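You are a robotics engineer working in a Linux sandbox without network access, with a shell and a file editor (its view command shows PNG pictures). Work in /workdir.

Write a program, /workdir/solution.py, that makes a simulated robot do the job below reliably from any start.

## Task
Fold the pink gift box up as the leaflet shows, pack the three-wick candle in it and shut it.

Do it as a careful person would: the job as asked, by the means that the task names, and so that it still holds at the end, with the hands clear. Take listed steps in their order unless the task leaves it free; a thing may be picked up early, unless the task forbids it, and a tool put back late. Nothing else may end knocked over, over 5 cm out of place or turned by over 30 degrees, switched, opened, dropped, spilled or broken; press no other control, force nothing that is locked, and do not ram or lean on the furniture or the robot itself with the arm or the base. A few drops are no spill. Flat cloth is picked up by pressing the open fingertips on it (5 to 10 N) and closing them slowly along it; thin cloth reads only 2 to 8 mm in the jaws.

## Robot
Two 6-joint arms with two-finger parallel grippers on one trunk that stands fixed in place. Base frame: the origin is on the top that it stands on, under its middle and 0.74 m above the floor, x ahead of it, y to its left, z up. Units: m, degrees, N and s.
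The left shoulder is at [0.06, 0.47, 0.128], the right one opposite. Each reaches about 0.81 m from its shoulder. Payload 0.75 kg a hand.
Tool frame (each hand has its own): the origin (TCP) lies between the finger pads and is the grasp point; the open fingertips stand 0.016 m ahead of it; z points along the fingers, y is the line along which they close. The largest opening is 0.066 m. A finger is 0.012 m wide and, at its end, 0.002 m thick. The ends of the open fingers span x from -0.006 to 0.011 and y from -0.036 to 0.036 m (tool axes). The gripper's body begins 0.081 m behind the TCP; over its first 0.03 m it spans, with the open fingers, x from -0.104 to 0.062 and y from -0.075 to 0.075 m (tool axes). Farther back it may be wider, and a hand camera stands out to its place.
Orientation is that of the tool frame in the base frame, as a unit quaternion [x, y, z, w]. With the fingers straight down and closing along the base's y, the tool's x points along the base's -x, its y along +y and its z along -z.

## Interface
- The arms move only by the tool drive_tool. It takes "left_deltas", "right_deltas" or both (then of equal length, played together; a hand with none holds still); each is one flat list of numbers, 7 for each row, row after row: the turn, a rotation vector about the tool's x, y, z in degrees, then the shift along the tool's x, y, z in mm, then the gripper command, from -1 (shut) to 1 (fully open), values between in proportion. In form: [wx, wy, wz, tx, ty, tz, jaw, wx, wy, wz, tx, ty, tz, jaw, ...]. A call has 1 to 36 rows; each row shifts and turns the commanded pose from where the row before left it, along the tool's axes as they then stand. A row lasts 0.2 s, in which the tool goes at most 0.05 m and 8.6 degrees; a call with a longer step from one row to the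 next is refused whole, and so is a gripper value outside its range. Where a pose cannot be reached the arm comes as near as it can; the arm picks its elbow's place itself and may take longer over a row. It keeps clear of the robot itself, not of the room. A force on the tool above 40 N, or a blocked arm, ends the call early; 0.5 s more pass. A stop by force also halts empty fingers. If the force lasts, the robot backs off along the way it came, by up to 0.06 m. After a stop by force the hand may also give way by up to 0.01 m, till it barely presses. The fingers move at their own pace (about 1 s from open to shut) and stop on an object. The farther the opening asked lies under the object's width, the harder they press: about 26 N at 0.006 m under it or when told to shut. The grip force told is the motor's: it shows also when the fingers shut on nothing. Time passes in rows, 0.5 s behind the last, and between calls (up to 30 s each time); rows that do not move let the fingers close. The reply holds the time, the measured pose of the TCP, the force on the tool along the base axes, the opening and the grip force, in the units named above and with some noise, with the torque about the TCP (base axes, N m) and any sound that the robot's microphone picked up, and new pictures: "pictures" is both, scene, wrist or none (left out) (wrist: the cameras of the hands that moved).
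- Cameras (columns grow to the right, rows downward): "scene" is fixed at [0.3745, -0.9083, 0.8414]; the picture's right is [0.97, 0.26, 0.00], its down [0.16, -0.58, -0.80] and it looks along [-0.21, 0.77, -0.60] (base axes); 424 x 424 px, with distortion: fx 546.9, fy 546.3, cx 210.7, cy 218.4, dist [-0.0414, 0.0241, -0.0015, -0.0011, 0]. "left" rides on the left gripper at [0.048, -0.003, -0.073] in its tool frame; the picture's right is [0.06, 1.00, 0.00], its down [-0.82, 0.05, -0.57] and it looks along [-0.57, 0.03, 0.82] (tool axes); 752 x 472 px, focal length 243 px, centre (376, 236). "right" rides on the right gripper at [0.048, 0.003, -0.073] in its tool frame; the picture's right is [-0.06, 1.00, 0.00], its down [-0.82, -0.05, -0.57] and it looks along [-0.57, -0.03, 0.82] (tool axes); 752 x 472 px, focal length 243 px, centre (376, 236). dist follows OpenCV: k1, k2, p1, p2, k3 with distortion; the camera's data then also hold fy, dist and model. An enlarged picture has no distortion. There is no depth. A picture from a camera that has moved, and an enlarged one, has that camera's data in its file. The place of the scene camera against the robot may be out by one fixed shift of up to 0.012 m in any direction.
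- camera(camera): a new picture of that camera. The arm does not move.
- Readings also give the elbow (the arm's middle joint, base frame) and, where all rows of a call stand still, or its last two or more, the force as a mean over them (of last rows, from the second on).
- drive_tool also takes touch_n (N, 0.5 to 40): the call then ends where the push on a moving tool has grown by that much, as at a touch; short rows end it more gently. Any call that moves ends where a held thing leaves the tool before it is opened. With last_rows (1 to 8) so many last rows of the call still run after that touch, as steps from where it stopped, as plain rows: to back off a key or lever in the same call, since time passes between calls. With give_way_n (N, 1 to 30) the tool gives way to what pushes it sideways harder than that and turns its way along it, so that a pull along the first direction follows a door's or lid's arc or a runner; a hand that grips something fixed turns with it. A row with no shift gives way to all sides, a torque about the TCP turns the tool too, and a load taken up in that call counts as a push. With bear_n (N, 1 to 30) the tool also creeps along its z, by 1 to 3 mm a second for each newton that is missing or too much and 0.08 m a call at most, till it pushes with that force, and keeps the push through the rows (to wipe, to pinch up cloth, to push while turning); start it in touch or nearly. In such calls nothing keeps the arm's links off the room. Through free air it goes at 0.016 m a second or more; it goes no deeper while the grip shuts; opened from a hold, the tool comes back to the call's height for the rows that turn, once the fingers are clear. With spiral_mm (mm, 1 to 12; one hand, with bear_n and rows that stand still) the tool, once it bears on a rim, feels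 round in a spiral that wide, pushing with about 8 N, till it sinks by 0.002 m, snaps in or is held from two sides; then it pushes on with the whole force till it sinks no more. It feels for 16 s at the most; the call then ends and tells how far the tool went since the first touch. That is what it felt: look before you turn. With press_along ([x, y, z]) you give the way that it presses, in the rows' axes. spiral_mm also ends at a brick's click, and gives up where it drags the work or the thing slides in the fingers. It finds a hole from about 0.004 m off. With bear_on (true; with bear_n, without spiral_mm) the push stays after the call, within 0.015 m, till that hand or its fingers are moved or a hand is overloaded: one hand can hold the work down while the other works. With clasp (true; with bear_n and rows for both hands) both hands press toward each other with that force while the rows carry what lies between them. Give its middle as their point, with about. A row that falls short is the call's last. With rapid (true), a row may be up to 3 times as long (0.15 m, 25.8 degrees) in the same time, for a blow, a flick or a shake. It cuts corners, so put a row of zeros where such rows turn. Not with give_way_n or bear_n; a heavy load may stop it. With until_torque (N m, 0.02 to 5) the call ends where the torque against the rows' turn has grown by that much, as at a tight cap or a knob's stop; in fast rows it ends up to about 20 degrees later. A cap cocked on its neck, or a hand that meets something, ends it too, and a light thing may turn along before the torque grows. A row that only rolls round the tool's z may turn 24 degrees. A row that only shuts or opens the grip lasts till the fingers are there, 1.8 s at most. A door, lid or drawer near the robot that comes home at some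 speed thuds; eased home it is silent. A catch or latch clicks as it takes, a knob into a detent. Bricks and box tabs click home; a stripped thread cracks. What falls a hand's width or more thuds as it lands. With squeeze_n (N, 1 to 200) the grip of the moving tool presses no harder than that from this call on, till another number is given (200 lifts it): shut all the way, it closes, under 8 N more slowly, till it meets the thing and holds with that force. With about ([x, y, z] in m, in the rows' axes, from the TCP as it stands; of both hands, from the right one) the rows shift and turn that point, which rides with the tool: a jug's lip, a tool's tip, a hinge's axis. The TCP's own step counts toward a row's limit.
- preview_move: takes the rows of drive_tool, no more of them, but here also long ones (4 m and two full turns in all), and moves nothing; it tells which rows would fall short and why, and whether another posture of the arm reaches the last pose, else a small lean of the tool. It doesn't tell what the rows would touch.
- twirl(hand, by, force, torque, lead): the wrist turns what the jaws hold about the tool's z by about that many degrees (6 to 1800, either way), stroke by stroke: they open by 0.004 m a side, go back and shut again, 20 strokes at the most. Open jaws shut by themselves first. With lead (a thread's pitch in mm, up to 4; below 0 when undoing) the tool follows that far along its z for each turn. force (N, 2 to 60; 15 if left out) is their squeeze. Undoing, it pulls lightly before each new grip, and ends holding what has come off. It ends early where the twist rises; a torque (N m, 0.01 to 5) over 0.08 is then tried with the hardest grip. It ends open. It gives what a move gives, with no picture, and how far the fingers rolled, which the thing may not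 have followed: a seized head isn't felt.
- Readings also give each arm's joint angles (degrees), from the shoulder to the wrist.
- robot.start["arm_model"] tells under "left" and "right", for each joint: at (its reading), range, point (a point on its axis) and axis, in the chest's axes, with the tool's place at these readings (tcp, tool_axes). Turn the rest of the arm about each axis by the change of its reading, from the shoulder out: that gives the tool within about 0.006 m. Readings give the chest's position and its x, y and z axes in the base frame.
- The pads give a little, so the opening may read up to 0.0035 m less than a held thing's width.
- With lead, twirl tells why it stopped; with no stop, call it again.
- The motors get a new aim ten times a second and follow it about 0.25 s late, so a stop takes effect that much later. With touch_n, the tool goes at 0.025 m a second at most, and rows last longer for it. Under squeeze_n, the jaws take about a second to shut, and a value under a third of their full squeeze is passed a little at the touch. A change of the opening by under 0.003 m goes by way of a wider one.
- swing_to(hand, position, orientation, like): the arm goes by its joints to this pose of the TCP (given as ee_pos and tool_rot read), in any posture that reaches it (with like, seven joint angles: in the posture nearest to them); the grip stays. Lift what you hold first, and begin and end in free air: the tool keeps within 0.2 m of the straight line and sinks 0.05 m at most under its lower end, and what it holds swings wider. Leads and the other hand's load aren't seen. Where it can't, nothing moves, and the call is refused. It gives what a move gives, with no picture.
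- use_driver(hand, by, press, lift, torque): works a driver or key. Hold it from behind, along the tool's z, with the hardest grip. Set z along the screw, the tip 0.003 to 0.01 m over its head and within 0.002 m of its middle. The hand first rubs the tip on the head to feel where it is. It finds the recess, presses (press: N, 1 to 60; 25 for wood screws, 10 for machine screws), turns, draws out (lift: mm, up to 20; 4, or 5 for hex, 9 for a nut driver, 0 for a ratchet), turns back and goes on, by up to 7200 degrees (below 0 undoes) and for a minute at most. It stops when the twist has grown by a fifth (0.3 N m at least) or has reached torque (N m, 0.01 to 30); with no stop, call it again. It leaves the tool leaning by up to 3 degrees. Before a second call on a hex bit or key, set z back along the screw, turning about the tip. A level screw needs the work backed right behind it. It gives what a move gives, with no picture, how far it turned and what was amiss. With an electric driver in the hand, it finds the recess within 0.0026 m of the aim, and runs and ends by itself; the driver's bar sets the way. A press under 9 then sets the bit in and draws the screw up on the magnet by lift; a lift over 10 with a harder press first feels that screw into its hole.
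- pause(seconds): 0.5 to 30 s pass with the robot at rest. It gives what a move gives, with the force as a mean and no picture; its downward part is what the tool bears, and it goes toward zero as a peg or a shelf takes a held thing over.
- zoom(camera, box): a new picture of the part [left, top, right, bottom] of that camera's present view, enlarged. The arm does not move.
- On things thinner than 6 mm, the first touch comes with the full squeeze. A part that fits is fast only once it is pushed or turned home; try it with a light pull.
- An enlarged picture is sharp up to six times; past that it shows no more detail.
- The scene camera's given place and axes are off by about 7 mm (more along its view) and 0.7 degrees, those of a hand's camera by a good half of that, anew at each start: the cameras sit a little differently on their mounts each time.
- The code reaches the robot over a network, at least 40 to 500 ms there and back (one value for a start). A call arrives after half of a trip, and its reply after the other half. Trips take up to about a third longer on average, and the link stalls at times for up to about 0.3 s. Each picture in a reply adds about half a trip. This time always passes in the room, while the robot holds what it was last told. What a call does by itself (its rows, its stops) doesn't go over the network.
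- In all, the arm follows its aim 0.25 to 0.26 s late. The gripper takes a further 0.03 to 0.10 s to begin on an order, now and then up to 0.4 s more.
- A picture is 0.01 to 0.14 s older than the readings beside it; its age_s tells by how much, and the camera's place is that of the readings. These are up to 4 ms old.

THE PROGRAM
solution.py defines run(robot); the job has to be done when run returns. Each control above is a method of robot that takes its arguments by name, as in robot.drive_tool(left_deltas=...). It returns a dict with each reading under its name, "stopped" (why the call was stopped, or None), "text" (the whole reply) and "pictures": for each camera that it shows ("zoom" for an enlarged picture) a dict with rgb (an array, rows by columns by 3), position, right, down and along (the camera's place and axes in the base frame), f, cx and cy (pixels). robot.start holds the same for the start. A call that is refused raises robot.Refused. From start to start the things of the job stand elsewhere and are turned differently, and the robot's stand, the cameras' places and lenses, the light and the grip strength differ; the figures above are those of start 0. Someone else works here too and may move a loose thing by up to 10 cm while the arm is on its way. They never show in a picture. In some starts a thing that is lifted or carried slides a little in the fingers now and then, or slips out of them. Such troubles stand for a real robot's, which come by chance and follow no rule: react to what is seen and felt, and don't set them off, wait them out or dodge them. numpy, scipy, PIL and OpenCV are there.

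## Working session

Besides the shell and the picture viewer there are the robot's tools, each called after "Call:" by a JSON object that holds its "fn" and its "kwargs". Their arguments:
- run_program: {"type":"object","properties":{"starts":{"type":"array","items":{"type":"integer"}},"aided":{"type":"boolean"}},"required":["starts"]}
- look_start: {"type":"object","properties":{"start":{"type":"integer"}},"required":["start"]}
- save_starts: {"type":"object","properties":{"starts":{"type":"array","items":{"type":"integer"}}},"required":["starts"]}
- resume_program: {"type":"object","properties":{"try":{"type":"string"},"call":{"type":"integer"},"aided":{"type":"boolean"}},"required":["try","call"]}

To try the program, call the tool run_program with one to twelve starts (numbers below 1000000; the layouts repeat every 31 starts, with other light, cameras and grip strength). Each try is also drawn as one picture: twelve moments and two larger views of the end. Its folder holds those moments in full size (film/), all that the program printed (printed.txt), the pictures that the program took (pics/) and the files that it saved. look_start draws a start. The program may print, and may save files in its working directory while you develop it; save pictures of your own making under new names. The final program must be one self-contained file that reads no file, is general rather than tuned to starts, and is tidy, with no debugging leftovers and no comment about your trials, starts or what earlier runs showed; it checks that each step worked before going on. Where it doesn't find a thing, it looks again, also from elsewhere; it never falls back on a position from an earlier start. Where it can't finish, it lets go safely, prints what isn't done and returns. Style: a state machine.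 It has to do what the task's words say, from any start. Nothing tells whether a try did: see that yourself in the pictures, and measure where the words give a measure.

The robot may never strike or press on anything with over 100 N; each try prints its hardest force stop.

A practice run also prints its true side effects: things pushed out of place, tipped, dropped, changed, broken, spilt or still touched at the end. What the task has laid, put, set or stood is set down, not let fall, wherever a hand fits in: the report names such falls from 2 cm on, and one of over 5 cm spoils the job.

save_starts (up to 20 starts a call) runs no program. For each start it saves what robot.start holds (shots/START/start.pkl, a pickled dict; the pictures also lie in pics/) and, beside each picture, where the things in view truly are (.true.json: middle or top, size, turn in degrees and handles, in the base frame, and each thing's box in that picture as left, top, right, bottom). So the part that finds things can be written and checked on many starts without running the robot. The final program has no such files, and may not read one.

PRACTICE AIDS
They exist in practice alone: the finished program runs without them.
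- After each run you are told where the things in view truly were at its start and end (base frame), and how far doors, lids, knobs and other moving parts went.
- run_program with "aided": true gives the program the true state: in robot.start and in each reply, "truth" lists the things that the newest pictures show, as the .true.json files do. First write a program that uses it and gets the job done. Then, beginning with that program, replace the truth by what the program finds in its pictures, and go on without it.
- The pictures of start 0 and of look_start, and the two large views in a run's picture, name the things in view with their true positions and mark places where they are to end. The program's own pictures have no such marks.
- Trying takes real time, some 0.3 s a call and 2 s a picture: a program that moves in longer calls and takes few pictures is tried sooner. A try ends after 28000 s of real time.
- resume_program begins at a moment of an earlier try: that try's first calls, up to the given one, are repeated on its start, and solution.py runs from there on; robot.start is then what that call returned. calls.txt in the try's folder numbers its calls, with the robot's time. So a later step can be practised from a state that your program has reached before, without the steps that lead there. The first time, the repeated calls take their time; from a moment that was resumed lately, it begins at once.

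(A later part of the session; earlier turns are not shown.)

```bash
cd /workdir; cat src/c_vision.py src/c_track.py
```

```text
# ------------------------------------------------------------------------------------------------------ vision

def ramp(value, low, high):
    return np.clip((value - low) / (high - low), 0, 1)


def given_camera(picture):
    left, _, right = np.linalg.svd(np.column_stack([picture['right'], picture['down'], picture['along']]))
    return pose(left @ right, np.array(picture['position']) * 1000)


class View:
    """A picture, sorted by colour, with its camera's place and how far that may be off (mm, degrees)."""

    def __init__(self, picture, camera, slack):
        self.camera, self.slack = camera, np.repeat(slack, 3)
        self.focal, self.centre = picture['f'], vec(picture['cx'], picture['cy']) - .5
        self.rgb = cv2.GaussianBlur(picture['rgb'].astype('f4'), (0, 0), .6) + 4
        red, green, blue = np.log(self.rgb).transpose(2, 0, 1)
        magenta, lit = red + blue - 2 * green, ramp(self.rgb[..., 0], 45, 65)
        self.pink = ramp(magenta, .1, .22) * ramp(red - green, .08, .16) * ramp(blue - green, -.35, -.25) * lit
        self.wood = ramp(-magenta, .04, .12) * ramp(green - blue, .2, .3) * ramp(red - green, .03, .1) * lit
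        self.wax = (ramp(blue - green, -.33, -.25) * ramp(-magenta, -.14, -.08) * ramp(green - red, -.22, -.16)
                    * ramp(self.rgb[..., 1], 105, 135))

    def project(self, points):
        """Picture positions of points; far outside the picture for those behind the camera."""
        local = carry(inverse(self.camera), points)
        depth = local[..., 2:]
        return np.where(depth > 10, local[..., :2] / np.maximum(depth, 10) * self.focal + self.centre, -999)

    def read(self, layer, spots):
        """The layer's values at a table of picture positions."""
        return cv2.remap(layer, spots.astype('f4'), None, cv2.INTER_LINEAR)

    def across(self, points, along, outward):
        """For points on an edge: picture position, the edge's normal there, and pixels along it for a mm's shift."""
        spots = self.project(points)
        normal = unit(self.project(points + .1 * along) - spots) @ [[0, -1], [1, 0]]
        normal *= np.sign(((self.project(points + .1 * outward) - spots) * normal).sum(1))[:, None]
        local = carry(inverse(self.camera), points)
        gain = np.c_[normal, -(normal * local[:, :2]).sum(1) / local[:, 2]] * self.focal / local[:, 2:]
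        return spots, normal, gain @ self.camera[:3, :3].T

    def edges(self, inside, spots, normal, reach):
        """How far along each normal a patch of the layer inside ends in an edge, and how plain that edge is."""
        steps = np.arange(-reach - 3, reach + 3.1, .5)
        lines = spots[:, None] + normal[:, None] * steps[:, None]
        colour, patch = self.read(self.rgb, lines), self.read(inside, lines)
        slope = norm(colour[:, 7:-3] - colour[:, 3:-7], axis=2)
        before, here, after = slope[:, :-2], slope[:, 1:-1], slope[:, 2:]
        plain = (ramp(here / (norm(colour[:, 2:-10], axis=2) + 1), .03, .14) * patch[:, 2:-10]
                 * (.7 + .3 * ramp(patch[:, 2:-10] - patch[:, 9:-3], 0, .5))
                 * (here >= np.maximum(before, after)) * (colour[:, 12:, 0] > 3))
        best = np.arange(len(spots)), (plain * np.exp(-(steps[6:-6] / reach) ** 2 / 2)).argmax(1)
        shift = (after - before)[best] / (8 * here - 4 * before - 4 * after + 1e-3)[best]
        return steps[6:-6][best[1]] + np.clip(shift, -.25, .25), plain[best]


def seen_rims(box, view):
    """The points of the box's rims that the view should show: place, panel, and what View.across tells of them."""
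    frames = box.panels()
    eye = np.einsum('kji,kj->ki', frames[:, :3, :3], view.camera[:3, 3] - frames[:, :3, 3])
    fold = vec(180, *(box.angles[name] for name in CREASES))[RIM_CREASE]
    facing = unit(eye[RIM_PANEL] - RIM - 1.5 * Z)[:, 2]
    mitre = -np.sign(facing) * 1.5 * np.tan(rad(np.clip(fold, -100, 100)) / 2) * (RIM_CREASE > 0)
    flat = RIM + RIM_NORMAL * mitre[:, None] + np.outer(1.5 + 1.5 * np.sign(facing), Z)
    points = on_panels(frames[RIM_PANEL], flat)
    spots = view.project(points)
    index = np.flatnonzero((abs(fold) > 35) & (abs(facing) > .12) & (spots > 4).all(1)
                           & (spots < np.array(view.pink.shape[::-1]) - 5).all(1))
    local = (points[index] - frames[:, None, :3, 3]) @ frames[:, :3, :3]
    ray = eye[:, None] - local
    share = (1.5 - local[..., 2]) / np.where(ray[..., 2] == 0, 1e-9, ray[..., 2])
    hidden = (share > 0) & (share < 1) & (panel_at(local + ray * share[..., None]) == np.arange(len(NAMES))[:, None])
    index = index[~hidden.any(0)]
    axes = frames[RIM_PANEL[index], :3, :3]
    outward = np.einsum('nij,nj->ni', axes, RIM_NORMAL[index])
    return points[index], RIM_PANEL[index], *view.across(points[index], np.cross(axes[:, :, 2], outward), outward)


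def robust_step(rows, misses, weights, reach, total, slack):
    """The step that best makes up for the misses, outliers apart, with total + step held within slack of zero.

    Gives the step and the weight matrix of what the misses told about it.
    """
    step = np.zeros(len(slack))
    for width in (reach, reach / 2, reach / 3, reach / 4):
        weighed = rows.T * weights / (1 + ((misses - rows @ step) / max(width, .8)) ** 2)
        step = np.linalg.solve(weighed @ rows + np.diag(slack ** -2), weighed @ misses - total / slack ** 2)
    return step, weighed @ rows


def align(box, views, frame_slack, angle_slack, reaches):
    """Shifts the box, its creases and the cameras, each within its slack, until the rims lie on the edges seen.

    Gives the box, the number of rim points that fit, and the weight matrix of what the edges told.
    """
    slack = np.r_[frame_slack, [angle_slack.get(name, 1e-3) for name in CREASES], *(view.slack for view in views)]
    first = 6 + len(CREASES)
    total = np.zeros(len(slack))
    for reach in reaches:
        rows, misses, weights = [np.zeros((0, len(slack)))], [[]], [[]]
        frames = box.panels()[1:]
        axes, pivots = np.einsum('kij,kj->ki', frames[:, :3, :3], CREASE_AXIS[1:]), on_panels(frames, CREASE_POINT[1:])
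        for k, view in enumerate(views):
            points, panel, spots, normal, gain = seen_rims(box, view)
            if not len(points):
                continue
            miss, plain = view.edges(view.pink, spots, normal, reach)
            row = np.zeros((len(points), len(slack)))
            row[:, :6] = np.c_[gain, rad(np.cross(points - box.frame[:3, 3], gain))]
            row[:, 6:first] = rad((np.cross(points[:, None] - pivots, gain[:, None]) * axes).sum(2)) * TURNED_BY[panel]
            row[:, first + 6 * k:first + 6 * k + 6] = -np.c_[gain, rad(np.cross(points - view.camera[:3, 3], gain))]
            spread = np.hypot(.6, .5 * norm(gain, axis=1))
            rows.append(row / spread[:, None])
            misses.append(miss / spread)
            weights.append(plain ** 2 / 4)
        rows, misses, weights = np.vstack(rows), np.concatenate(misses), np.concatenate(weights)
        step, told = robust_step(rows, misses, weights, reach, total, slack)
        total += step
        fitting = int(((abs(misses - rows @ step) < 1.2) & (weights > .05)).sum())
        box = Box(nudged(box.frame, step[:6]), {name: box.angles[name] + step[6 + k] for k, name in enumerate(CREASES)})
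        for k, view in enumerate(views):
            view.camera = nudged(view.camera, step[first + 6 * k:first + 6 * k + 6])
    return box, fitting, told


def places_around(frame, reach, step, turn, turn_step):
    """A grid of frames on the table round the given one."""
    shifts = np.arange(-(reach // step), reach // step + 1) * step
    grid = np.stack(np.meshgrid(frame[0, 3] + shifts, frame[1, 3] + shifts), -1).reshape(-1, 2)
    turns = heading(frame) + np.arange(-(turn // turn_step), turn // turn_step + 1) * turn_step
    frames = np.repeat([place(0, 0, angle) for angle in turns], len(grid), 0)
    frames[:, :2, 3] = np.tile(grid, (len(turns), 1))
    return frames


def best_place(frames, points, weights, views, layers):
    """Of many frames, the one that puts the weighted points on the highest values of the views' layers."""
    scores = []
    for batch in np.array_split(frames, len(frames) // 500 + 1):
        spread = points @ batch[:, :3, :3].transpose(0, 2, 1) + batch[:, None, :3, 3]
        scores.append(sum(view.read(layer, view.project(spread)) @ weights for view, layer in zip(views, layers)))
    return frames[np.concatenate(scores).argmax()]


def search_box(box, views, reach, turn):
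    """Finds the box, with its creases as they are, within reach and turn of where it is taken to be."""
    points = Box(np.eye(4), box.angles).face_points()
    layers = [cv2.GaussianBlur(view.pink - view.wood, (0, 0), 2) for view in views]
    frame = box.frame
    for grid, some in (((reach, 16, turn, 8), points[::4]), ((16, 4, 8, 2), points[::2])):
        frame = best_place(places_around(frame, *grid), some, np.ones(len(some)), views, layers)
    return Box(frame, box.angles)


def oblong(length, width, spacing):
    """Points and normals round an oblong whose length lies along v."""
    return along_outline(vec((1, -1), (1, 1), (-1, 1), (-1, -1)) * (width / 2, length / 2), spacing)


WAX_RIM, WAX_NORMAL = oblong(CANDLE[0] - 8, CANDLE[1] - 8, 4)


def search_candle(near, views, reach):
    """The likeliest frame of the candle's top, which is a white oblong with a dark border, at the height of near."""
    inside, border = oblong(105, 30, 15)[0], oblong(128, 55, 15)[0]
    points = np.vstack([inside, border]) + Z * near[2, 3]
    weights = np.r_[np.full(len(inside), 1 / len(inside)), np.full(len(border), -1 / len(border))]
    layers = [cv2.GaussianBlur(view.wax, (0, 0), 1.5) for view in views]
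    frame = near
    for grid in ((reach, 8, 90, 10), (10, 2, 10, 2)):
        frame = best_place(places_around(frame, *grid), points, weights, views, layers)
    return nudged(frame, np.r_[Z * near[2, 3], 0, 0, 0])


def align_candle(top, views, slack):
    """Fits the frame of the candle's top to the edges seen; None if too little of it shows."""
    total, slack = np.zeros(6), vec(*slack)
    for reach in (14, 9, 6, 4, 3, 2):
        points, outward = carry(top, WAX_RIM), WAX_NORMAL @ top[:3, :3].T
        rows, misses, weights = [], [], []
        for view in views:
            spots, normal, gain = view.across(points, np.cross(top[:3, 2], outward), outward)
            miss, plain = view.edges(view.wax, spots, normal, reach)
            spread = np.hypot(.6, norm(gain, axis=1))
            rows.append(np.c_[gain, rad(np.cross(points - top[:3, 3], gain))] / spread[:, None])
            misses.append(miss / spread)
            weights.append(plain ** 2 * (view.read(view.rgb, (spots + normal * (miss[:, None] + 1.5))[None])[0, :, 0]
                                         < .8 * view.read(view.rgb, (spots + normal * (miss[:, None] - 2))[None])[0, :, 0]))
        rows, misses, weights = np.vstack(rows), np.concatenate(misses), np.concatenate(weights)
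        step = robust_step(rows, misses, weights, reach, total, slack)[0]
        total += step
        top = nudged(top, step)
    fits = ((abs(misses - rows @ step) < 1.5) & (weights > .3)).reshape(len(views), -1).any(0)
    ends = abs(WAX_NORMAL[:, 1]) > .5
    return top if fits[ends].mean() > .3 and fits[~ends].mean() > .4 else None


def finger_rims():
    """Points on the outline of the open fingers' ends as the hand's camera sees it, the way it runs, and outward."""
    upper, lower = vec(9.28, 33, 15.38), vec(-.17, 32.37, 13.82)
    samples = [[vector * (1, sign, 1) for vector in (start + way * t, way, outward)]
               for sign in (1, -1)
               for start, way, outward, ts in ((upper, vec(.208, .414, -1), X, np.linspace(3, 24, 12)),
                                               (upper, lower - upper, vec(0, -1, 0), np.linspace(.25, .75, 6)),
                                               (lower, vec(-.335, .085, -1), -Y, np.linspace(3, 45, 14)))
               for t in ts]
    return np.array(samples).transpose(1, 0, 2)


def true_mount(pictures, given):
    """Where a hand's camera sits in the tool frame, from the open fingers in its pictures."""
    bright = np.quantile([picture['rgb'] for picture in pictures], .8, axis=0)
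    view = View({**pictures[0], 'rgb': bright}, given, (0, 0))
    light = np.log(view.rgb.mean(2))
    dark = ramp(cv2.dilate(light, np.ones((13, 13))) - light, .15, .35)
    points, along, outward = finger_rims()
    normal = view.across(points, along, outward)[1]
    shifts = np.mgrid[-12:13, -12:13, -12:13].reshape(3, -1).T
    spots = view.project(points - shifts[:, None])
    contrast = view.read(light, spots + 2.5 * normal) - view.read(light, spots - 2.5 * normal)
    step = np.r_[shifts[np.clip(contrast, 0, .6).sum(1).argmax()], 0., 0, 0]

    def misses(step):
        view.camera = nudged(given, step)
        return np.r_[((view.project(points) - targets) * normal).sum(1) * plain * 2, step / (3, 3, 3, .3, .3, .3)]

    for reach in (6, 4, 3, 2):
        view.camera = nudged(given, step)
        spots, normal, _ = view.across(points, along, outward)
        miss, plain = view.edges(dark, spots, normal, reach)
        targets = spots + normal * miss[:, None]
        step = least_squares(misses, step, loss='soft_l1').x
    if np.mean((abs(miss) < .7) & (plain > .5)) < .8:
        raise Trouble("the fingers are not plain in the hand's camera")
    return nudged(given, step)


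def track(box, views, unsure):
    """The box as the views show it, from how it is expected to be; None if they do not bear that out."""
    slack = {name: 8 if name in unsure else 2 for name in CREASES}
    box, fitting, _ = align(box, views, (10, 10, .5, .3, .3, 4), slack, (14, 9, 6, 4, 3, 2))
    return box if fitting > 40 else None
```

```bash
cd /workdir; cat src/d_rig.py src/e_look.py
```

```text
# ------------------------------------------------------------------------------------------------------ motion

def tool_axes(along, toward):
    """Tool axes with z along the first vector and x as near as can be to the second."""
    z = unit(np.asarray(along, float))
    x = unit(toward - z * (z @ toward))
    return np.column_stack([x, np.cross(z, x), z])


def lean(frontward, outward, camera=180):
    """Fingers down, the wrist leaning to the front and outward, the hand's camera on the side of this azimuth."""
    return tool_axes((-np.tan(rad(frontward)), -np.tan(rad(outward)), -1), vec(cos(camera), sin(camera), 0))


def slant(azimuth, tilt, roll):
    """Fingers down, the wrist leaning toward an azimuth, then rolled from where the camera is on that side."""
    return rot(Z * rad(azimuth)) @ rot(Y * rad(tilt)) @ np.diag([1., -1, -1]) @ rot(Z * rad(roll))


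@dataclass
class Aim:
    """The place between the fingertips, the tool's axes, the opening, and the force and torque (N m) to exert."""
    point: np.ndarray
    axes: np.ndarray
    gap: float
    push: np.ndarray = (0, 0, 0)
    twist: np.ndarray = (0, 0, 0)

    def __post_init__(self):
        self.point, self.push, self.twist = vec(*self.point), vec(*self.push), vec(*self.twist)

    def tool(self):
        return pose(self.axes, self.point - self.axes @ TIP)

    def but(self, **changes):
        return replace(self, **changes)

    def by(self, *shift):
        return self.but(point=self.point + shift)

    def drawn_back(self, distance):
        return self.by(*-distance * self.axes[:, 2])

    def pressing(self, force):
        return self.but(push=-force * Z, twist=(0, 0, 0))

    def toward(self, other, share):
        point, gap, push, twist = (getattr(self, name) * (1 - share) + getattr(other, name) * share
                                   for name in ('point', 'gap', 'push', 'twist'))
        return Aim(point, self.axes @ rot(rotvec(self.axes.T @ other.axes) * share), gap, push, twist)

    def of(self, hand):
        """The same aim for that hand: mirrored if it is the right one."""
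        mirror = np.diag([1., SIDE[hand], 1])
        return Aim(mirror @ self.point, mirror @ self.axes @ mirror, self.gap, mirror @ self.push,
                   SIDE[hand] * mirror @ self.twist)

    def within(self, frame):
        axes = frame[:3, :3]
        return Aim(carry(frame, self.point), axes @ self.axes, self.gap, axes @ self.push, axes @ self.twist)

    def rows_to(self, other, step, turn):
        """How many rows the way to the other aim takes."""
        return int(np.ceil(max(1, norm(other.point - self.point) / step, norm(other.push - self.push) / 2,
                               abs(other.gap - self.gap) / max(step / 2, 5),
                               deg(norm(rotvec(self.axes.T @ other.axes))) / turn)))


class Arm:
    """One arm: its readings, how they are off, and what it was last told."""

    def __init__(self, hand, start):
        self.hand = hand
        self.bias, self.shift, self.friction = np.zeros(6), np.zeros(3), FRICTION.copy()
        self.take(start)
        self.mount = inverse(self.reading) @ given_camera(start['pictures'][hand])
        self.settle(min(66, self.opening))

    def take(self, reply):
        hand, sign = self.hand, -SIDE[self.hand]
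        self.reading = pose(Rotation.from_quat(reply[f'{hand}_tool_rot']).as_matrix(),
                            np.array(reply[f'{hand}_ee_pos']) * 1000)
        angles = rad(np.delete(reply[f'{hand}_joint angles'], 2)) * (sign, 1, 1, sign, 1, sign)
        self.q = nearest_posture(hand, self.reading, angles)
        self.opening = reply[f'{hand}_opening'] * 1000

    def tool(self, q):
        """The true pose of the tool at these joint readings."""
        return pose(origin=self.shift) @ forward(self.hand, q + self.bias)

    def settle(self, gap):
        """Takes the place where the arm stands for its aim, as the robot does after a stop."""
        self.command, self.goal, self.lead = self.reading, self.q, np.full(6, .5)
        self.aim = self.aim_at(self.q, gap)

    def aim_at(self, q, gap):
        tool = self.tool(q)
        return Aim(carry(tool, TIP), tool[:3, :3], gap)

    def joints_for(self, aim, near):
        return nearest_posture(self.hand, pose(origin=-self.shift) @ aim.tool(), near + self.bias) - self.bias

    def step_to(self, aim):
        """The change of the commanded pose that brings the soft joints to the aim against friction and load."""
        q = self.joints_for(aim, self.goal)
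        motion = jacobian(self.hand, q)
        self.lead = np.clip(self.lead + (q - self.goal) / rad(.12), 0, 1)
        if aim.push[2] < -4.5:
            self.lead[1:3] = motion[2, 1:3] < 0
        low, high = self.friction
        before = self.command
        self.goal, self.aim = q, aim
        self.command = forward(self.hand, q + low + (high - low) * self.lead
                               + motion.T @ np.r_[aim.push, aim.twist] / STIFFNESS)
        return inverse(before) @ self.command

    def learn_friction(self, goals):
        """After a free move through these goals, moves the friction's limits by what each joint fell short."""
        run = np.zeros(6)
        for change in np.diff(goals, axis=0):
            run = np.where(change * run < 0, 0, run) + change
        short = np.clip(self.goal - self.q, -rad(.6), rad(.6))
        for joint in np.flatnonzero(abs(run) > rad(1)):
            self.friction[int(run[joint] > 0), joint] += .4 * short[joint]


class Mover:
    """Moves the arms through aims that are given in a working frame, as for the left hand."""

    def __init__(self, robot):
        self.robot = robot
        self.arms = {hand: Arm(hand, robot.start) for hand in HANDS}
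        self.frame = np.eye(4)
        self.heard = ''
        self.stops = 0

    def call(self, control, **arguments):
        try:
            reply = getattr(self.robot, control)(**arguments)
        except self.robot.Refused as refusal:
            raise Trouble(f'{control} was refused: {refusal}')
        for hand, arm in self.arms.items():
            if f'{hand}_ee_pos' in reply:
                arm.take(reply)
        self.heard += ''.join(line for line in reply['text'].split('\n') if 'heard' in line)
        return reply

    def now(self, hand):
        return self.arms[hand].aim.within(inverse(self.frame)).of(hand)

    def reached(self, hand):
        """Where the hand truly is, as an aim."""
        arm = self.arms[hand]
        return arm.aim_at(arm.q, arm.opening).within(inverse(self.frame)).of(hand)

    def placed(self, hand, aim):
        return aim.of(hand).within(self.frame)

    def swing(self, hand, aim, wrist_up=False):
        """Goes to a pose in free air by the joints."""
        arm, aim, sign = self.arms[hand], self.placed(hand, aim), -SIDE[hand]
        options = postures(hand, aim.tool())
        q = arm.joints_for(aim, options[1] if wrist_up else min(options, key=lambda option: abs(option[3])))
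        command = forward(hand, q)
        reply = self.call('swing_to', hand=hand, position=(command[:3, 3] / 1000).tolist(),
                          orientation=Rotation.from_matrix(command[:3, :3]).as_quat().tolist(),
                          like=np.insert(deg(q) * (sign, 1, 1, sign, 1, sign), 2, 0).tolist())
        if reply['stopped']:
            arm.settle(arm.aim.gap)
            raise Trouble(reply['stopped'])
        arm.command, arm.goal, arm.lead, arm.aim = command, q, np.full(6, .5), aim.but(gap=arm.aim.gap)

    def path(self, hand, aims, step=25, turn=6):
        """One aim in the base frame for each row of the way through the aims."""
        way, start = [], self.arms[hand].aim
        for aim in aims:
            end = self.placed(hand, aim)
            count = start.rows_to(end, step, turn)
            way += [start.toward(end, (k + 1) / count) for k in range(count)]
            start = end
        return way

    def play(self, ways, free=False, **options):
        """Drives each hand along its way; after a stop, goes on from where the hands stand."""
        length = max(map(len, ways.values()))
        ways = {hand: way + way[-1:] * (length - len(way)) for hand, way in ways.items()}
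        rows, origin = {hand: [] for hand in ways}, []
        goals = {hand: [self.arms[hand].goal] for hand in ways}
        for index in range(length):
            steps = {hand: self.arms[hand].step_to(way[index]) for hand, way in ways.items()}
            parts = 1 + int(max(max(norm(s[:3, 3]) / 48, deg(norm(rotvec(s[:3, :3]))) / 8.4) for s in steps.values()))
            origin += [index] * parts
            for hand, step in steps.items():
                turn, jaw = rotvec(step[:3, :3]) / parts, np.clip(ways[hand][index].gap / 33 - 1, -1, 1)
                rows[hand] += [[*deg(turn), *rot(-turn * k) @ step[:3, 3] / parts, jaw] for k in range(parts)]
                goals[hand].append(self.arms[hand].goal)
        for first in range(0, len(origin), 36):
            reply = self.call('drive_tool', **options,
                              **{f'{hand}_deltas': np.ravel(rows[hand][first:first + 36]).tolist() for hand in ways})
            if reply['stopped']:
                row = re.search(r'row (\d+)', reply['stopped'])
                index = origin[min(first + int(row[1]) - 1, len(origin) - 1)] if row else length - 1
                for hand, way in ways.items():
                    self.arms[hand].settle(way[index].gap)
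                self.stops += 1 if 'left the tool' in reply['stopped'] else 9 if free else 3
                if self.stops > 8:
                    raise Trouble(reply['stopped'])
                if index + 1 < length:
                    return self.play({hand: way[index + 1:] for hand, way in ways.items()}, **options)
                return reply
        for hand in ways if free else ():
            self.arms[hand].learn_friction(goals[hand])
        return reply

    def go(self, hand, *aims, step=25, turn=6, **options):
        return self.play({hand: self.path(hand, aims, step, turn)}, **options)

    def go_both(self, aims, step=25, free=False):
        self.play({hand: self.path(hand, [aim], step) for hand, aim in aims.items()}, free)

    def glide(self, hand, *aims):
        """Goes through free air, easing in at the end."""
        *way, end = self.path(hand, aims, 30, 7)
        last = way[-1] if way else self.arms[hand].aim
        self.play({hand: way + [last.toward(end, share) for share in (.6, .9, 1)]}, free=True)

    def work(self, hand, *aims, step=8, turn=4):
        """Moves one hand while the other, which holds the card, takes up its push."""
        way, holder = self.path(hand, aims, step, turn), self.arms[OTHER[hand]].aim
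        counter = [-.8 * aim.push * (1, 1, 0) for aim in way]
        self.play({hand: way, OTHER[hand]: [
            holder.but(push=force + holder.push * Z, twist=np.cross(aim.point - holder.point, force) * Z / 1000)
            for aim, force in zip(way, counter)]})

    def ride(self, aims, goal):
        """Slides the box, which the hands hold at these aims, from the working frame to the goal."""
        start, step = self.frame, offset(goal, self.frame)
        count = 1 + int(max(norm(step[:3]) / 14, abs(step[5]) / 4,
                            *(self.now(hand).rows_to(aim, 14, 4) for hand, aim in aims.items())))
        ways = {hand: [self.now(hand).toward(aim, share).of(hand).within(nudged(start, step * share))
                       for share in np.linspace(0, 1, count + 1)[1:]] for hand, aim in aims.items()}
        self.frame = goal
        self.play(ways)

    def touch(self, hand, aim):
        """Goes down from the aim until a fingertip stands."""
        depth = 0
        while depth > -7:
            self.go(hand, aim.by(0, 0, depth).pressing(5), step=4)
            before, depth = depth, self.reached(hand).point[2] - aim.point[2]
            if depth > before - 1.2:
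                return
        raise Trouble('the fingertip found nothing to stand on')

    def lift_off(self, hand, rise, *then):
        """Takes the push off a fingertip where it has got to, lifts it, and goes on by these shifts."""
        aim = self.now(hand).pressing(0)
        aim = aim.but(point=(*self.reached(hand).point[:2], aim.point[2]))
        self.go(hand, aim, aim.by(0, 0, 12), step=12)
        self.go(hand, aim.by(0, 0, rise), *(aim.by(0, 0, rise).by(*shift) for shift in then))


# ----------------------------------------------------------------------------------------------------- looking

REST = Aim((250, 200, 150), lean(0, 30, 90), 66)
ARM_SLACK = np.r_[[3.] * 6, .6, .6, .6, .25, .25, .25, 1.5, 2, 2.5]
SCENE_SLACK = vec(15, 15, 15, .7, .7, .7)


@dataclass
class Sighting:
    """Where a camera stood, seen from the flat blank in one of its places, with the weights of that measurement."""
    camera: str
    joints: np.ndarray
    blank: int
    frame: np.ndarray
    weights: np.ndarray


def sight_blank(box, view, noise):
    """The frame and the weights of a sighting; None if the view shows too little of the blank."""
    box = search_box(box, [view], 48, 16)
    _, fitting, told = align(box, [view], [1e-3] * 6, {}, (20, 14, 10, 7, 5, 3, 2, 2))
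    if fitting < 120:
        return None
    axes = np.kron(np.eye(2), box.frame[:3, :3])
    spread = np.linalg.inv(axes.T @ told[-6:, -6:] @ axes + 1e-4 * np.eye(6)) + np.diag(np.repeat(noise, 3) ** 2)
    return inverse(box.frame) @ view.camera, np.linalg.cholesky(np.linalg.inv(spread)).T


class Rig(Mover):
    """The arms and the cameras, with what they last showed of the box and the candle."""

    def __init__(self, robot):
        super().__init__(robot)
        self.given_scene = given_camera(robot.start['pictures']['scene'])
        self.overview = View(robot.start['pictures']['scene'], self.given_scene, (0, 0))
        self.mounts, self.sightings, self.blanks = {}, [], []
        self.box = self.candle = self.holder = self.carrier = None
        self.table_level, self.seated, self.packed, self.upset = 0, set(), False, False

    def rest(self, *hands):
        frame, self.frame = self.frame, np.eye(4)
        try:
            for hand in hands:
                if self.now(hand).rows_to(REST.but(gap=self.now(hand).gap), 5, 2) > 1:
                    self.swing(hand, REST)
                self.arms[hand].aim = self.arms[hand].aim.but(gap=66)
        finally:
            self.frame = frame

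    def hand_pictures(self, hands):
        return self.play({hand: [self.arms[hand].aim] for hand in hands}, pictures='wrist')['pictures']

    def hand_views(self, hands):
        pictures = self.hand_pictures(hands)
        return [View(pictures[hand], self.arms[hand].tool(self.arms[hand].q) @ self.arms[hand].mount, (.8, .15))
                for hand in hands]

    def scene_view(self, points, margin, slack=(.3, .015)):
        """An enlarged picture of the scene camera that takes in the points, with a margin round them."""
        spots, size = self.overview.project(points), min(self.overview.pink.shape) - 1
        scale = self.overview.focal / norm(np.mean(points, 0) - self.overview.camera[:3, 3])
        half = np.clip(np.ptp(spots, axis=0).max() / 2 + margin * scale, 36, size / 2)
        middle = np.clip((spots.min(0) + spots.max(0)) / 2, half, size - half)
        picture = self.call('zoom', camera='scene', box=np.r_[middle - half, middle + half].astype(int).tolist())
        picture = picture['pictures']['zoom']
        return View(picture, self.overview.camera @ inverse(self.given_scene) @ given_camera(picture), slack)

    def survey(self, tour):
        """Pictures the flat blank from the poses of the tour, and learns from that how arms and cameras are off."""
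        x, y = self.box.frame[:2, 3]
        self.frame = place(np.clip(x, 200, 240), np.clip(y, -60, 60), 0)
        shots = []
        for aim in tour:
            self.go_both({hand: aim for hand in HANDS}, step=35, free=True)
            pictures = self.hand_pictures(HANDS)
            shots += [(hand, arm.q, pictures[hand]) for hand, arm in self.arms.items()]
        self.rest(*HANDS)
        for hand, arm in self.arms.items():
            if hand not in self.mounts:
                arm.mount = self.mounts[hand] = true_mount([shot[2] for shot in shots if shot[0] == hand], arm.mount)
        found = [(hand, q, sight_blank(self.box, View(picture, self.arms[hand].tool(q) @ self.arms[hand].mount, (25, 5)),
                                       (.5, .12))) for hand, q, picture in shots]
        found.append(('scene', None, sight_blank(self.box, self.scene_view(self.box.face_points(), 70, (15, 1)),
                                                 (.3, .005))))
        fresh = [Sighting(camera, q, len(self.blanks), *seen) for camera, q, seen in found if seen]
        blanks, agree = self.calibrate(self.sightings + fresh, self.blanks + [self.box.frame])
        fresh = [seen for seen, agrees in zip(fresh, agree[len(self.sightings):]) if agrees]
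        if min(sum(seen.camera == hand for seen in fresh) for hand in HANDS) < .6 * len(tour):
            raise Trouble('the pictures of the blank do not agree')
        self.sightings, self.blanks = self.sightings + fresh, blanks
        self.believe(Box(blanks[-1], self.box.angles))

    def calibrate(self, sightings, blanks):
        """Fits joint offsets, camera mounts and the blank's places; gives those, and which sightings agree."""
        slack = np.r_[ARM_SLACK, ARM_SLACK, SCENE_SLACK, np.tile((60, 60, 8), len(blanks))]

        def adopt(values):
            for arm, own in zip(self.arms.values(), values[:30].reshape(2, 15)):
                arm.bias, arm.shift = rad(own[:6]), own[12:] - 2 * Z
                arm.mount = nudged(self.mounts[arm.hand], own[6:12])
            self.overview.camera = nudged(self.given_scene, values[30:36])
            return [nudged(frame, (x, y, 0, 0, 0, turn)) for frame, (x, y, turn) in zip(blanks, values[36:].reshape(-1, 3))]

        def misses(values):
            frames, out = adopt(values), []
            for seen in sightings:
                arm = self.arms.get(seen.camera)
                camera = arm.tool(seen.joints) @ arm.mount if arm else self.overview.camera
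                out += [*seen.weights @ offset(seen.frame, inverse(frames[seen.blank]) @ camera)]
            return np.array(out)

        total = np.zeros(len(slack))
        for width in (60, 20, 10, 10):
            miss = misses(total)
            rows = np.array([(miss - misses(total + step)) * 1e3 for step in np.eye(len(slack)) * 1e-3]).T
            total += robust_step(rows, miss, np.ones(len(miss)), width, total, slack)[0]
        agree = norm(misses(total).reshape(-1, 6), axis=1) < 6
        for arm in self.arms.values():
            arm.aim = arm.aim_at(arm.goal, arm.aim.gap)
        return adopt(total), agree

    def believe(self, box):
        self.frame = place(*box.frame[:2, 3], heading(box.frame))
        self.box = Box(self.frame, box.angles)

    def look(self, expected=None):
        """Measures the box with all cameras, the free hands at rest; expected gives the creases that were worked on."""
        expected = expected or {}
        box = Box(self.frame, self.box.angles).bent(expected)
        self.rest(*(hand for hand in HANDS if hand != self.holder))
        views = self.hand_views(HANDS) + [self.scene_view(box.face_points(), 25)]
        found = track(box, views, expected)
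        if not found:
            views = self.hand_views(HANDS) + [self.scene_view(box.face_points(), 130)]
            found = track(search_box(box, views, 128, 40), views, CREASES)
        if not found:
            self.box = box
            raise Trouble('the box is not where it should be')
        self.believe(found)

    def confirm(self, hand):
        """Makes sure, with the camera of a hand that is about to touch the box, that the box is still in its place."""
        found = track(self.box, self.hand_views([hand]), ())
        if not found or norm(offset(found.frame, self.frame) * (1, 1, 0, 0, 0, 2)) > 6:
            raise Trouble('the box has moved')
```

```bash
cd /workdir; sed -n 1,340p src/f_steps.py
```

```text
# ----------------------------------------------------------------------------------------- steps: the flat blank

WALLS = {'front': 1, 'back': -1}
STATION = {'front': place(172, -10, 8), 'back': place(217, -45, 48)}
BENCH = place(215, 0, 0)
TOURS = ([Aim((30, 150, 120), lean(0, 25, 90), 66), Aim((-10, 140, 105), lean(-15, 33, 55), 66),
          Aim((50, 135, 110), lean(20, 15, 120), 66), Aim((0, 135, 115), lean(3, 6, 175), 66),
          Aim((0, 140, 100), lean(-14, 25, 215), 66)],
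         [Aim((40, 140, 100), lean(22, 30, 110), 66), Aim((30, 125, 90), lean(0, 5, 150), 66),
          Aim((-10, 130, 85), lean(10, 40, 190), 66), Aim((10, 120, 90), lean(-12, 15, 225), 66),
          Aim((20, 125, 100), lean(4, 30, 262), 66)])


def find_blank(rig):
    rig.rest(*sorted(HANDS, key=lambda hand: rig.now(hand).point[1]))
    middle = Box(BENCH, FLAT)
    views = rig.hand_views(HANDS) + [rig.scene_view(middle.face_points(), 200)]
    rig.believe(search_box(middle, views, 208, 180))
    rig.survey(TOURS[min(len(rig.blanks), 1)])


def survey_again(rig):
    rig.survey(TOURS[1])


def drag_blank(rig):
    """Slides the blank to where its front wall is raised, with a fingertip on each side wall."""
    start = heading(rig.frame)
    goal = place(*STATION['front'][:2, 3], start + np.clip(heading(STATION['front']) - start, -60, 60))
    spread = np.clip(125 * np.tan(rad(start + heading(goal)) / 2), -40, 40)
    aims = {hand: Aim((spread * SIDE[hand], 125, 3), lean(20, 8), 0) for hand in HANDS}
    for hand in HANDS:
        rig.swing(hand, aims[hand].by(0, 0, 120))
    rig.confirm(RIGHT)
    rig.go_both({hand: aim.by(0, 0, 12) for hand, aim in aims.items()})
    pressed = {hand: aim.pressing(5) for hand, aim in aims.items()}
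    rig.go_both(pressed, step=6)
    rig.ride(pressed, goal)
    rig.go_both({hand: aim.by(*(aim.point - rig.reached(hand).point)[:2], 0) for hand, aim in pressed.items()}, step=6)
    ends = {hand: aim.but(point=(*rig.reached(hand).point[:2], 3)) for hand, aim in aims.items()}
    rig.go_both({hand: aim.by(0, 0, 14) for hand, aim in ends.items()}, step=12)
    rig.go_both({hand: aim.by(0, 0, 120) for hand, aim in ends.items()})
    rig.look()


def straddle(pin, tilt, gap=66):
    """The inner fingertip at pin, the outer one gap farther out and raised by tilt."""
    return Aim(pin + vec(0, cos(tilt), sin(tilt)) * gap / 2, tool_axes((0, sin(tilt), -cos(tilt)), -X), gap)


def tip_heights(rig, hand):
    """Heights of the inner and the outer fingertip."""
    aim = rig.reached(hand)
    half = aim.axes[:, 1] * np.sign(aim.axes[1, 1]) * aim.gap / 2
    return aim.point[2] - half[2], aim.point[2] + half[2]


def flip_ear(rig, wall, hand=RIGHT):
    """Pins a flat wall with one finger and turns its ear up by the edge with the other, so that it stays raised."""
    pin = vec(74 * WALLS[wall], 75, 0)
    aim = straddle(pin + 6.6 * Z, -5.7)
    rig.swing(hand, aim.by(0, 0, 70))
    rig.confirm(hand)
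    rig.glide(hand, aim.by(0, 0, 7))
    rig.touch(hand, aim)
    table = tip_heights(rig, hand)[1]
    aim = straddle(pin + (table + 3) * Z, 1)
    rig.go(hand, aim.by(0, 0, 6), step=6, turn=3)
    rig.touch(hand, aim)
    pin[2] = tip_heights(rig, hand)[0]
    level, rig.table_level = deg((table + .2 - pin[2]) / 66), pin[2] - 3
    for attempt in range(2):
        if attempt:
            rig.go(hand, straddle(pin, level).by(0, 0, 40))
            rig.glide(hand, straddle(pin, level).by(0, 0, 7))
            rig.go(hand, straddle(pin, level), step=4)
        rig.go(hand, straddle(pin, level).pressing(8), step=4, turn=1)
        rig.play({hand: [rig.placed(hand, straddle(pin, level, 60).pressing(8).but(gap=40))] * 5}, squeeze_n=4.5)
        gap = rig.arms[hand].opening
        if gap > 50:
            rig.go(hand, *(straddle(pin, tilt, gap - less).pressing(8).but(gap=40) for tilt, less in ((19, 1), (38, 3))),
                   step=3, turn=2.5)
        held, aim = rig.arms[hand].opening >= 46, rig.now(hand).pressing(0).but(gap=66)
        rig.play({hand: [rig.placed(hand, aim.by(0, 0, rise)) for rise in (0, 0, 4, 8)]}, squeeze_n=200)
        rig.go(hand, aim.drawn_back(15).by(0, 0, 18), straddle(pin + 60 * Z, 10), step=15)
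        if held:
            break
    rig.look({f'{hand} {wall} ear': 20 if held else 8})


def fingertip(corner, axes, gap, side, push=(0, 0, 0)):
    """The aim at which the fingertip on the side v = side has its lowest corner there."""
    point = corner - axes[:, 1] * np.sign(axes[1, 1] * side) * gap / 2 + axes[:, 0] * 5.5 * np.clip(axes[2, 0] * 8, -1, 1)
    return Aim(point, axes, gap, push)


def poke(corner, axes, way, force=0):
    """The aim at which the shut fingertips' corner that leads along the way is there, pushing with that force."""
    return Aim(corner - axes[:, :2] @ (np.clip(way @ axes[:, :2] * 5, -1, 1) * (5.5, 1.5)), axes, 0, force * way)


def wall_ways(wall, angle):
    """The way up a wall at this angle, and the way that it moves as it is raised farther."""
    sign = WALLS[wall]
    return vec(sign * cos(angle), 0, sin(angle)), vec(-sign * sin(angle), 0, cos(angle))


def on_ear(rig, wall, angle, gap=0, force=0):
    """The fingers astride the ear of a wall at this angle; the ear turns as the wall rises, to spare the wrist."""
    up, onward = wall_ways(wall, angle)
    ear, skew = np.interp(angle, (0, 30, 90, 135, 153), (48, 43, 0, -25, -35)), 26.5 - WALLS[wall] / 2
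    along = Y * cos(ear) + onward * sin(ear)
    return Aim(vec(54 * WALLS[wall], 85, 1.5 + rig.table_level) + 24 * up + 14 * along,
               tool_axes(-along * cos(skew) - up * sin(skew), -up), gap).pressing(force)


def raise_wall(rig, wall, hand=RIGHT):
    """Takes a wall by its raised ear and folds it well past upright, so that it springs back to about upright."""
    other, pinch = OTHER[hand], on_ear(rig, wall, 0)

    def under(v, height):
        return fingertip(vec(78 * WALLS[wall], v, rig.table_level + height), pinch.axes, 32, 1)

    rig.swing(hand, under(150, 45), wrist_up=True)
    pin = Aim((5, 0, 4), slant(70, 25, -150 if wall == 'front' else -125), 0)
    rig.swing(other, pin.by(10, 30, 120))
    rig.glide(other, pin.by(0, 0, 60), pin.by(0, 0, 10))
    rig.go(other, pin, pin.pressing(7), step=6)
    rig.confirm(hand)
    rig.glide(hand, under(150, 6))
    rig.go(hand, under(142, 2), under(120, 2.5), pinch.but(gap=20), step=5)
    rig.go(hand, pinch, step=10)
    rig.lift_off(other, 90, (40, 160, 40))
    if rig.arms[hand].opening < .8:
        raise Trouble(f'the ear of the {wall} wall is not between the fingers')
    rig.go(hand, *(on_ear(rig, wall, angle, force=2) for angle in (15, 30, 45, 60, 75, 90, 105, 120, 130)),
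           on_ear(rig, wall, 138, force=4), step=6, turn=4)
    if wall == 'back' and rig.arms[hand].opening > .8:
        return press_back_wall(rig, hand)
    rig.go(hand, *(on_ear(rig, wall, angle, force=force) for angle, force in ((142, 5), (135, 3), (110, 2), (88, 2))),
           step=8, turn=5)
    aim = on_ear(rig, wall, 88, gap=30)
    rig.go(hand, aim, aim.drawn_back(40), aim.drawn_back(45).by(0, 0, 60), step=12)
    rig.look({wall: 75, f'{hand} {wall} ear': 0, f'{other} {wall} ear': 0})


def press_back_wall(rig, hand):
    """Presses the back wall, which this hand holds folded over, on down with both hands, and lets it come back."""
    other = OTHER[hand]
    axes = {hand: lean(-10, 24, 250), other: lean(-6, 16, 205)}

    def on_wall(angle, axes, force=0, off=0):
        up, onward = wall_ways('back', angle)
        return poke(vec(-54, 48, 1.5) + 45 * up - onward * (1.5 + off), axes, onward).pressing(force)

    def following(angle):
        return lean(np.interp(angle, (95, 150), (-33, -10)), np.interp(angle, (95, 150), (0, 24)), 250)

    rig.swing(other, on_wall(136, axes[other]).by(20, 60, 100))
    rig.glide(other, on_wall(136, axes[other], off=12))
    rig.go(other, on_wall(138, axes[other], 3), step=5)
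    aim = rig.now(hand).pressing(0).but(gap=24)
    rig.go(hand, aim, aim.drawn_back(35), aim.drawn_back(45).by(0, 0, 60), step=12)
    rig.swing(hand, on_wall(138, axes[hand]).by(-20, 50, 100))
    rig.glide(hand, on_wall(138, axes[hand], off=10))
    for angle, force in ((150, 6), (158, 9), (152, 2), (164, 9), (150, 3)):
        rig.go_both({each: on_wall(angle, axes[each], force) for each in HANDS}, step=4)
    rig.lift_off(other, 80, (110, 120, 40))
    rig.go(hand, *(on_wall(angle, following(angle), 1) for angle in (135, 120, 105)), on_wall(92, following(92)),
           on_wall(85, following(85), off=12), step=8)
    aim = on_wall(85, following(85), off=20)
    rig.go(hand, aim.by(0, 10, 30), aim.by(-10, 130, 50).but(axes=lean(-15, 0, 250)),
           aim.by(80, 170, 70).but(axes=lean(0, 10, 250)))
    rig.look({'back': 87, f'{hand} back ear': -14, f'{other} back ear': -14})


# ---------------------------------------------------------------------------------------- steps: ears and sides

def let_go(rig):
    hand, rig.holder = rig.holder, None
    if hand:
        aim = rig.now(hand).pressing(0)
        loose = aim.but(gap=30).by(4, 0, 0)
        rig.go(hand, aim, loose, loose.drawn_back(60).by(4, 0, 0), loose.drawn_back(100).by(30, 50, 0), step=20)
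        rig.rest(hand)


def hold(rig, hand, goal=BENCH):
    """Takes the front wall in this hand, slides the box to the goal by it, and holds it down there."""
    late = rig.packed
    grip = Aim((54, 20, 34), lean(0, 6, 270), 0) if late else Aim((54, 38, 29.5), lean(0, 25, 270), 0)
    if rig.holder != hand:
        let_go(rig)
        out = 28 * cos(rig.box.angles['front'])
        astride = grip.by(out, 0, 0).but(gap=28 if late else 44)
        rig.swing(hand, astride.drawn_back(100))
        rig.confirm(hand)
        rig.glide(hand, astride.drawn_back(40), astride)
        rig.go(hand, grip.by(out / 2, 0, 0), step=14)
        if rig.arms[hand].opening < .8:
            raise Trouble('the front wall is not between the fingers')
        rig.holder = hand
    elif apart(rig.frame, goal) < 25:
        return
    if not late or apart(rig.frame, goal) > 20:
        rig.ride({hand: grip}, goal)
    rig.go(hand, grip.by(0, 0, -1).pressing(6), step=4)
    rig.look({'front': 90})


def apart(frame, other):
    """By about how much the box's walls stand elsewhere in one frame than in the other."""
    return norm(offset(frame, other) * (1, 1, 0, 0, 0, 2))


def slide_to_back_station(rig):
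    """Slides the box to where its lid clears the robot's trunk as the back wall rises."""
    hold(rig, RIGHT, STATION['back'])
    let_go(rig)
    rig.look({'front': 75})


def fold_ear(rig, hand, wall):
    """Pushes an ear in, well past its place, and lets it come back."""
    hold(rig, OTHER[hand])
    up, inward = wall_ways(wall, rig.box.angles[wall])

    def behind(angle, force=0, reach=34, off=5):
        def at(*values):
            return np.interp(angle, (-35, 0, 75, 150), values)

        axes = (lean(at(24, 20, 5, -10), at(15, 15, 22, 14)) if wall == 'front' else
                lean(at(2, 8, 24, 33), at(40, 38, 31, 20), at(235, 220, 203, 180)))
        back = Y * sin(angle) - inward * cos(angle)
        return Aim(vec(54 * WALLS[wall], 85, 1.5) + 22 * up + reach * (Y * cos(angle) + inward * sin(angle)) + off * back,
                   axes, 0, -force * back * (1, 1, 0))

    rig.swing(hand, Aim((60, 160, 110), lean(20, 15), 0))
    if wall == 'front':
        rig.glide(hand, behind(-35, 0, 38, 20).by(0, 0, 60), behind(-35, 0, 38, 15))
    else:
        rig.glide(hand, behind(0, 0, 78, 22).by(60, 0, 30), behind(0, 0, 76, 22).by(0, 0, 10), behind(-35, 0, 70, 12),
                  behind(-35, 0, 40, 12))
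    rig.work(hand, *(behind(angle, .7) for angle in (-30, 0, 30, 60, 90, 115, 135, 150 if wall == 'front' else 160)), step=9)
    rig.work(hand, behind(120), behind(90), behind(80, off=22), step=14)
    rig.go(hand, behind(80, off=40).by(0, 0, 50), behind(80, off=70).by(20, 0, 90))
    rig.look({f'{hand} {wall} ear': 85, wall: rig.box.angles[wall]})


def right_back_wall(rig, hand):
    """Pushes the back wall upright by the lid's wing, so that its ear leaves room for the side to roll over it."""
    angle, axes = rig.box.angles['back'], lean(0, 45, 200)
    start = Aim((-79 - 105 * cos(angle), 106, 105 * sin(angle)), axes, 0)
    rig.swing(hand, Aim((0, 200, 120), axes, 0))
    rig.glide(hand, start.by(0, 60, 0), start)
    rig.work(hand, Aim((-55, 106, 105), axes, 0, .3 * X), Aim((-25, 106, 103), axes, 0, .7 * X))
    rig.work(hand, Aim((-70, 106, 105), axes, 0))
    rig.go(hand, Aim((-70, 165, 115), axes, 0), Aim((0, 200, 120), axes, 0))
    rig.look({'back': 87, f'{hand} wing': 15, 'lid': 2})


def on_side(outer, top, inner, reach, force=0, gap=50, side=-1, along=0):
    """A fingertip on the back of a side's inner wall, so far from its crease, with the three creases at these angles."""
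    angle = outer + top + inner
    corner = vec(np.interp(angle, (0, 120), (22, 8)),
                 88.3 + 53 * cos(outer) + 6.8 * cos(outer + top) + reach * cos(angle) + 2 * sin(angle),
                 1.5 + 53 * sin(outer) + 6.8 * sin(outer + top) + reach * sin(angle) - 2 * cos(angle))
    axes = lean(np.interp(angle, (30, 100, 160), (10, 20, 14)),
                np.interp(angle, (40, 80, 120, 180, 235), (45, 40, 22, 12, 0)))
    return fingertip(corner, axes, gap, side,
                     force * vec(0, -sin(angle), cos(angle)) + along * vec(0, cos(angle), sin(angle)))


def side_creases(hand, *angles):
    return dict(zip((f'{hand} outer', f'{hand} top', f'{hand} inner'), angles))


def raise_side(rig, hand):
    """Tips the box by its front wall to get a finger under a side, and folds that side up and over."""
    other = OTHER[hand]
    hold(rig, other)
    if not rig.seated:
        right_back_wall(rig, hand)
    lift, shift = (20, 0) if rig.seated else (30, -4)
    grip = rig.now(other)

    def scoop(angle, depth, rise):
        axes = on_side(angle, 0, 0, 0).axes
        return fingertip(vec(22, 88.3 + 110 * cos(angle), 110 * sin(angle) + rise) + axes[:, 2] * depth, axes, 50, 1)

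    def tipped(share):
        return grip.by(shift * share, 0, (lift + 1) * share).pressing(6 * (share < .15))

    start = scoop(0, 19, 16)
    rig.swing(hand, start.by(0, 28, 90))
    rig.glide(hand, start.by(0, 28, 4))
    rig.go(other, tipped(1), step=8)
    rig.go(hand, start, step=6)
    way = rig.path(hand, [scoop(8, 18, 12), scoop(16, 17, 7), scoop(24, 16, 2), scoop(32, 15, 0)], 6, 4)
    rig.play({hand: way, other: [rig.placed(other, tipped(share)) for share in np.linspace(1, 0, len(way) + 1)[1:]]})
    rig.work(hand, *(on_side(*stage, gap=40, side=1) for stage in (
        (45, 4, 4, 32, 1), (65, 5, 5, 33, 1), (86, 8, 7, 34, 1), (90, 25, 9, 35, 2), (90, 55, 9, 36, 2))), step=6)
    rig.work(hand, *(on_side(*stage, gap=40, side=1) for stage in ((85, 35, 3, 38), (60, 25, 0, 42), (40, 18, 0, 66))),
             step=14)
    rig.go(hand, rig.now(hand).by(0, 30, 40))
    rig.look(side_creases(hand, 47, 22, 2))


def on_outer_wall(angle, force=0, off=0):
    """The outer fingertip on a side's outer wall at this angle, the inner one over the rest of that side."""
    up, inward = vec(0, cos(angle), sin(angle)), vec(0, -sin(angle), cos(angle))
    return fingertip(vec(8, 88.3, 1.5) + 44 * up - (1.5 + off) * inward, lean(14, np.interp(angle, (45, 90), (40, 25))), 66,
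                     1, force * inward)


def roll_side(rig, hand):
    """Rolls a raised side's inner wall over the ears and squeezes it down against the outer wall."""
    hold(rig, OTHER[hand])
    if not rig.seated:
        right_back_wall(rig, hand)
    outer, top, inner = (rig.box.angles[name] for name in side_creases(hand, 0, 0, 0))
    if top + inner < 70:
        outer, top = min(outer, 60), min(top, 30)
        way = [on_side(*stage) for stage in ((outer - 15, top - 4, 0, 66), (outer - 5, top - 2, 0, 34), (60, 35, 3, 32, 1),
                                             (86, 50, 6, 33, 1), (90, 70, 10, 35, 2))]
    else:
        way = [on_outer_wall(outer, off=10).drawn_back(45), on_outer_wall(outer, off=8), on_outer_wall((outer + 90) / 2, 1),
               on_outer_wall(90, 2)]
    rig.swing(hand, way[0].by(0, 20, 50))
    rig.glide(hand, way[0])
    rig.heard = ''
    rig.work(hand, *way[1:], on_side(90, 90, 12, 37, 2, 48), on_side(90, 90, 30, 39, 2, 44), step=6)
    for inner, gap in ((48, 37), (64, 28), (76, 20)):
        rig.go(hand, on_side(90, 90, inner, 40, 2 * cos(inner), gap, along=2 * sin(inner)), step=5)
    for reach, force in ((40, 2), (42, 4), (45, 8)):
        rig.go(hand, on_side(90, 90, 90, reach, 0, 12, along=force).but(gap=0), step=4, squeeze_n=7)
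    aim = rig.now(hand).pressing(0).but(gap=40)
    rig.go(hand, aim, aim.by(0, 0, 90), aim.by(20, 70, 110), step=14, squeeze_n=200)
    rig.look({**side_creases(hand, 90, 80, 100), 'back': 86})
```

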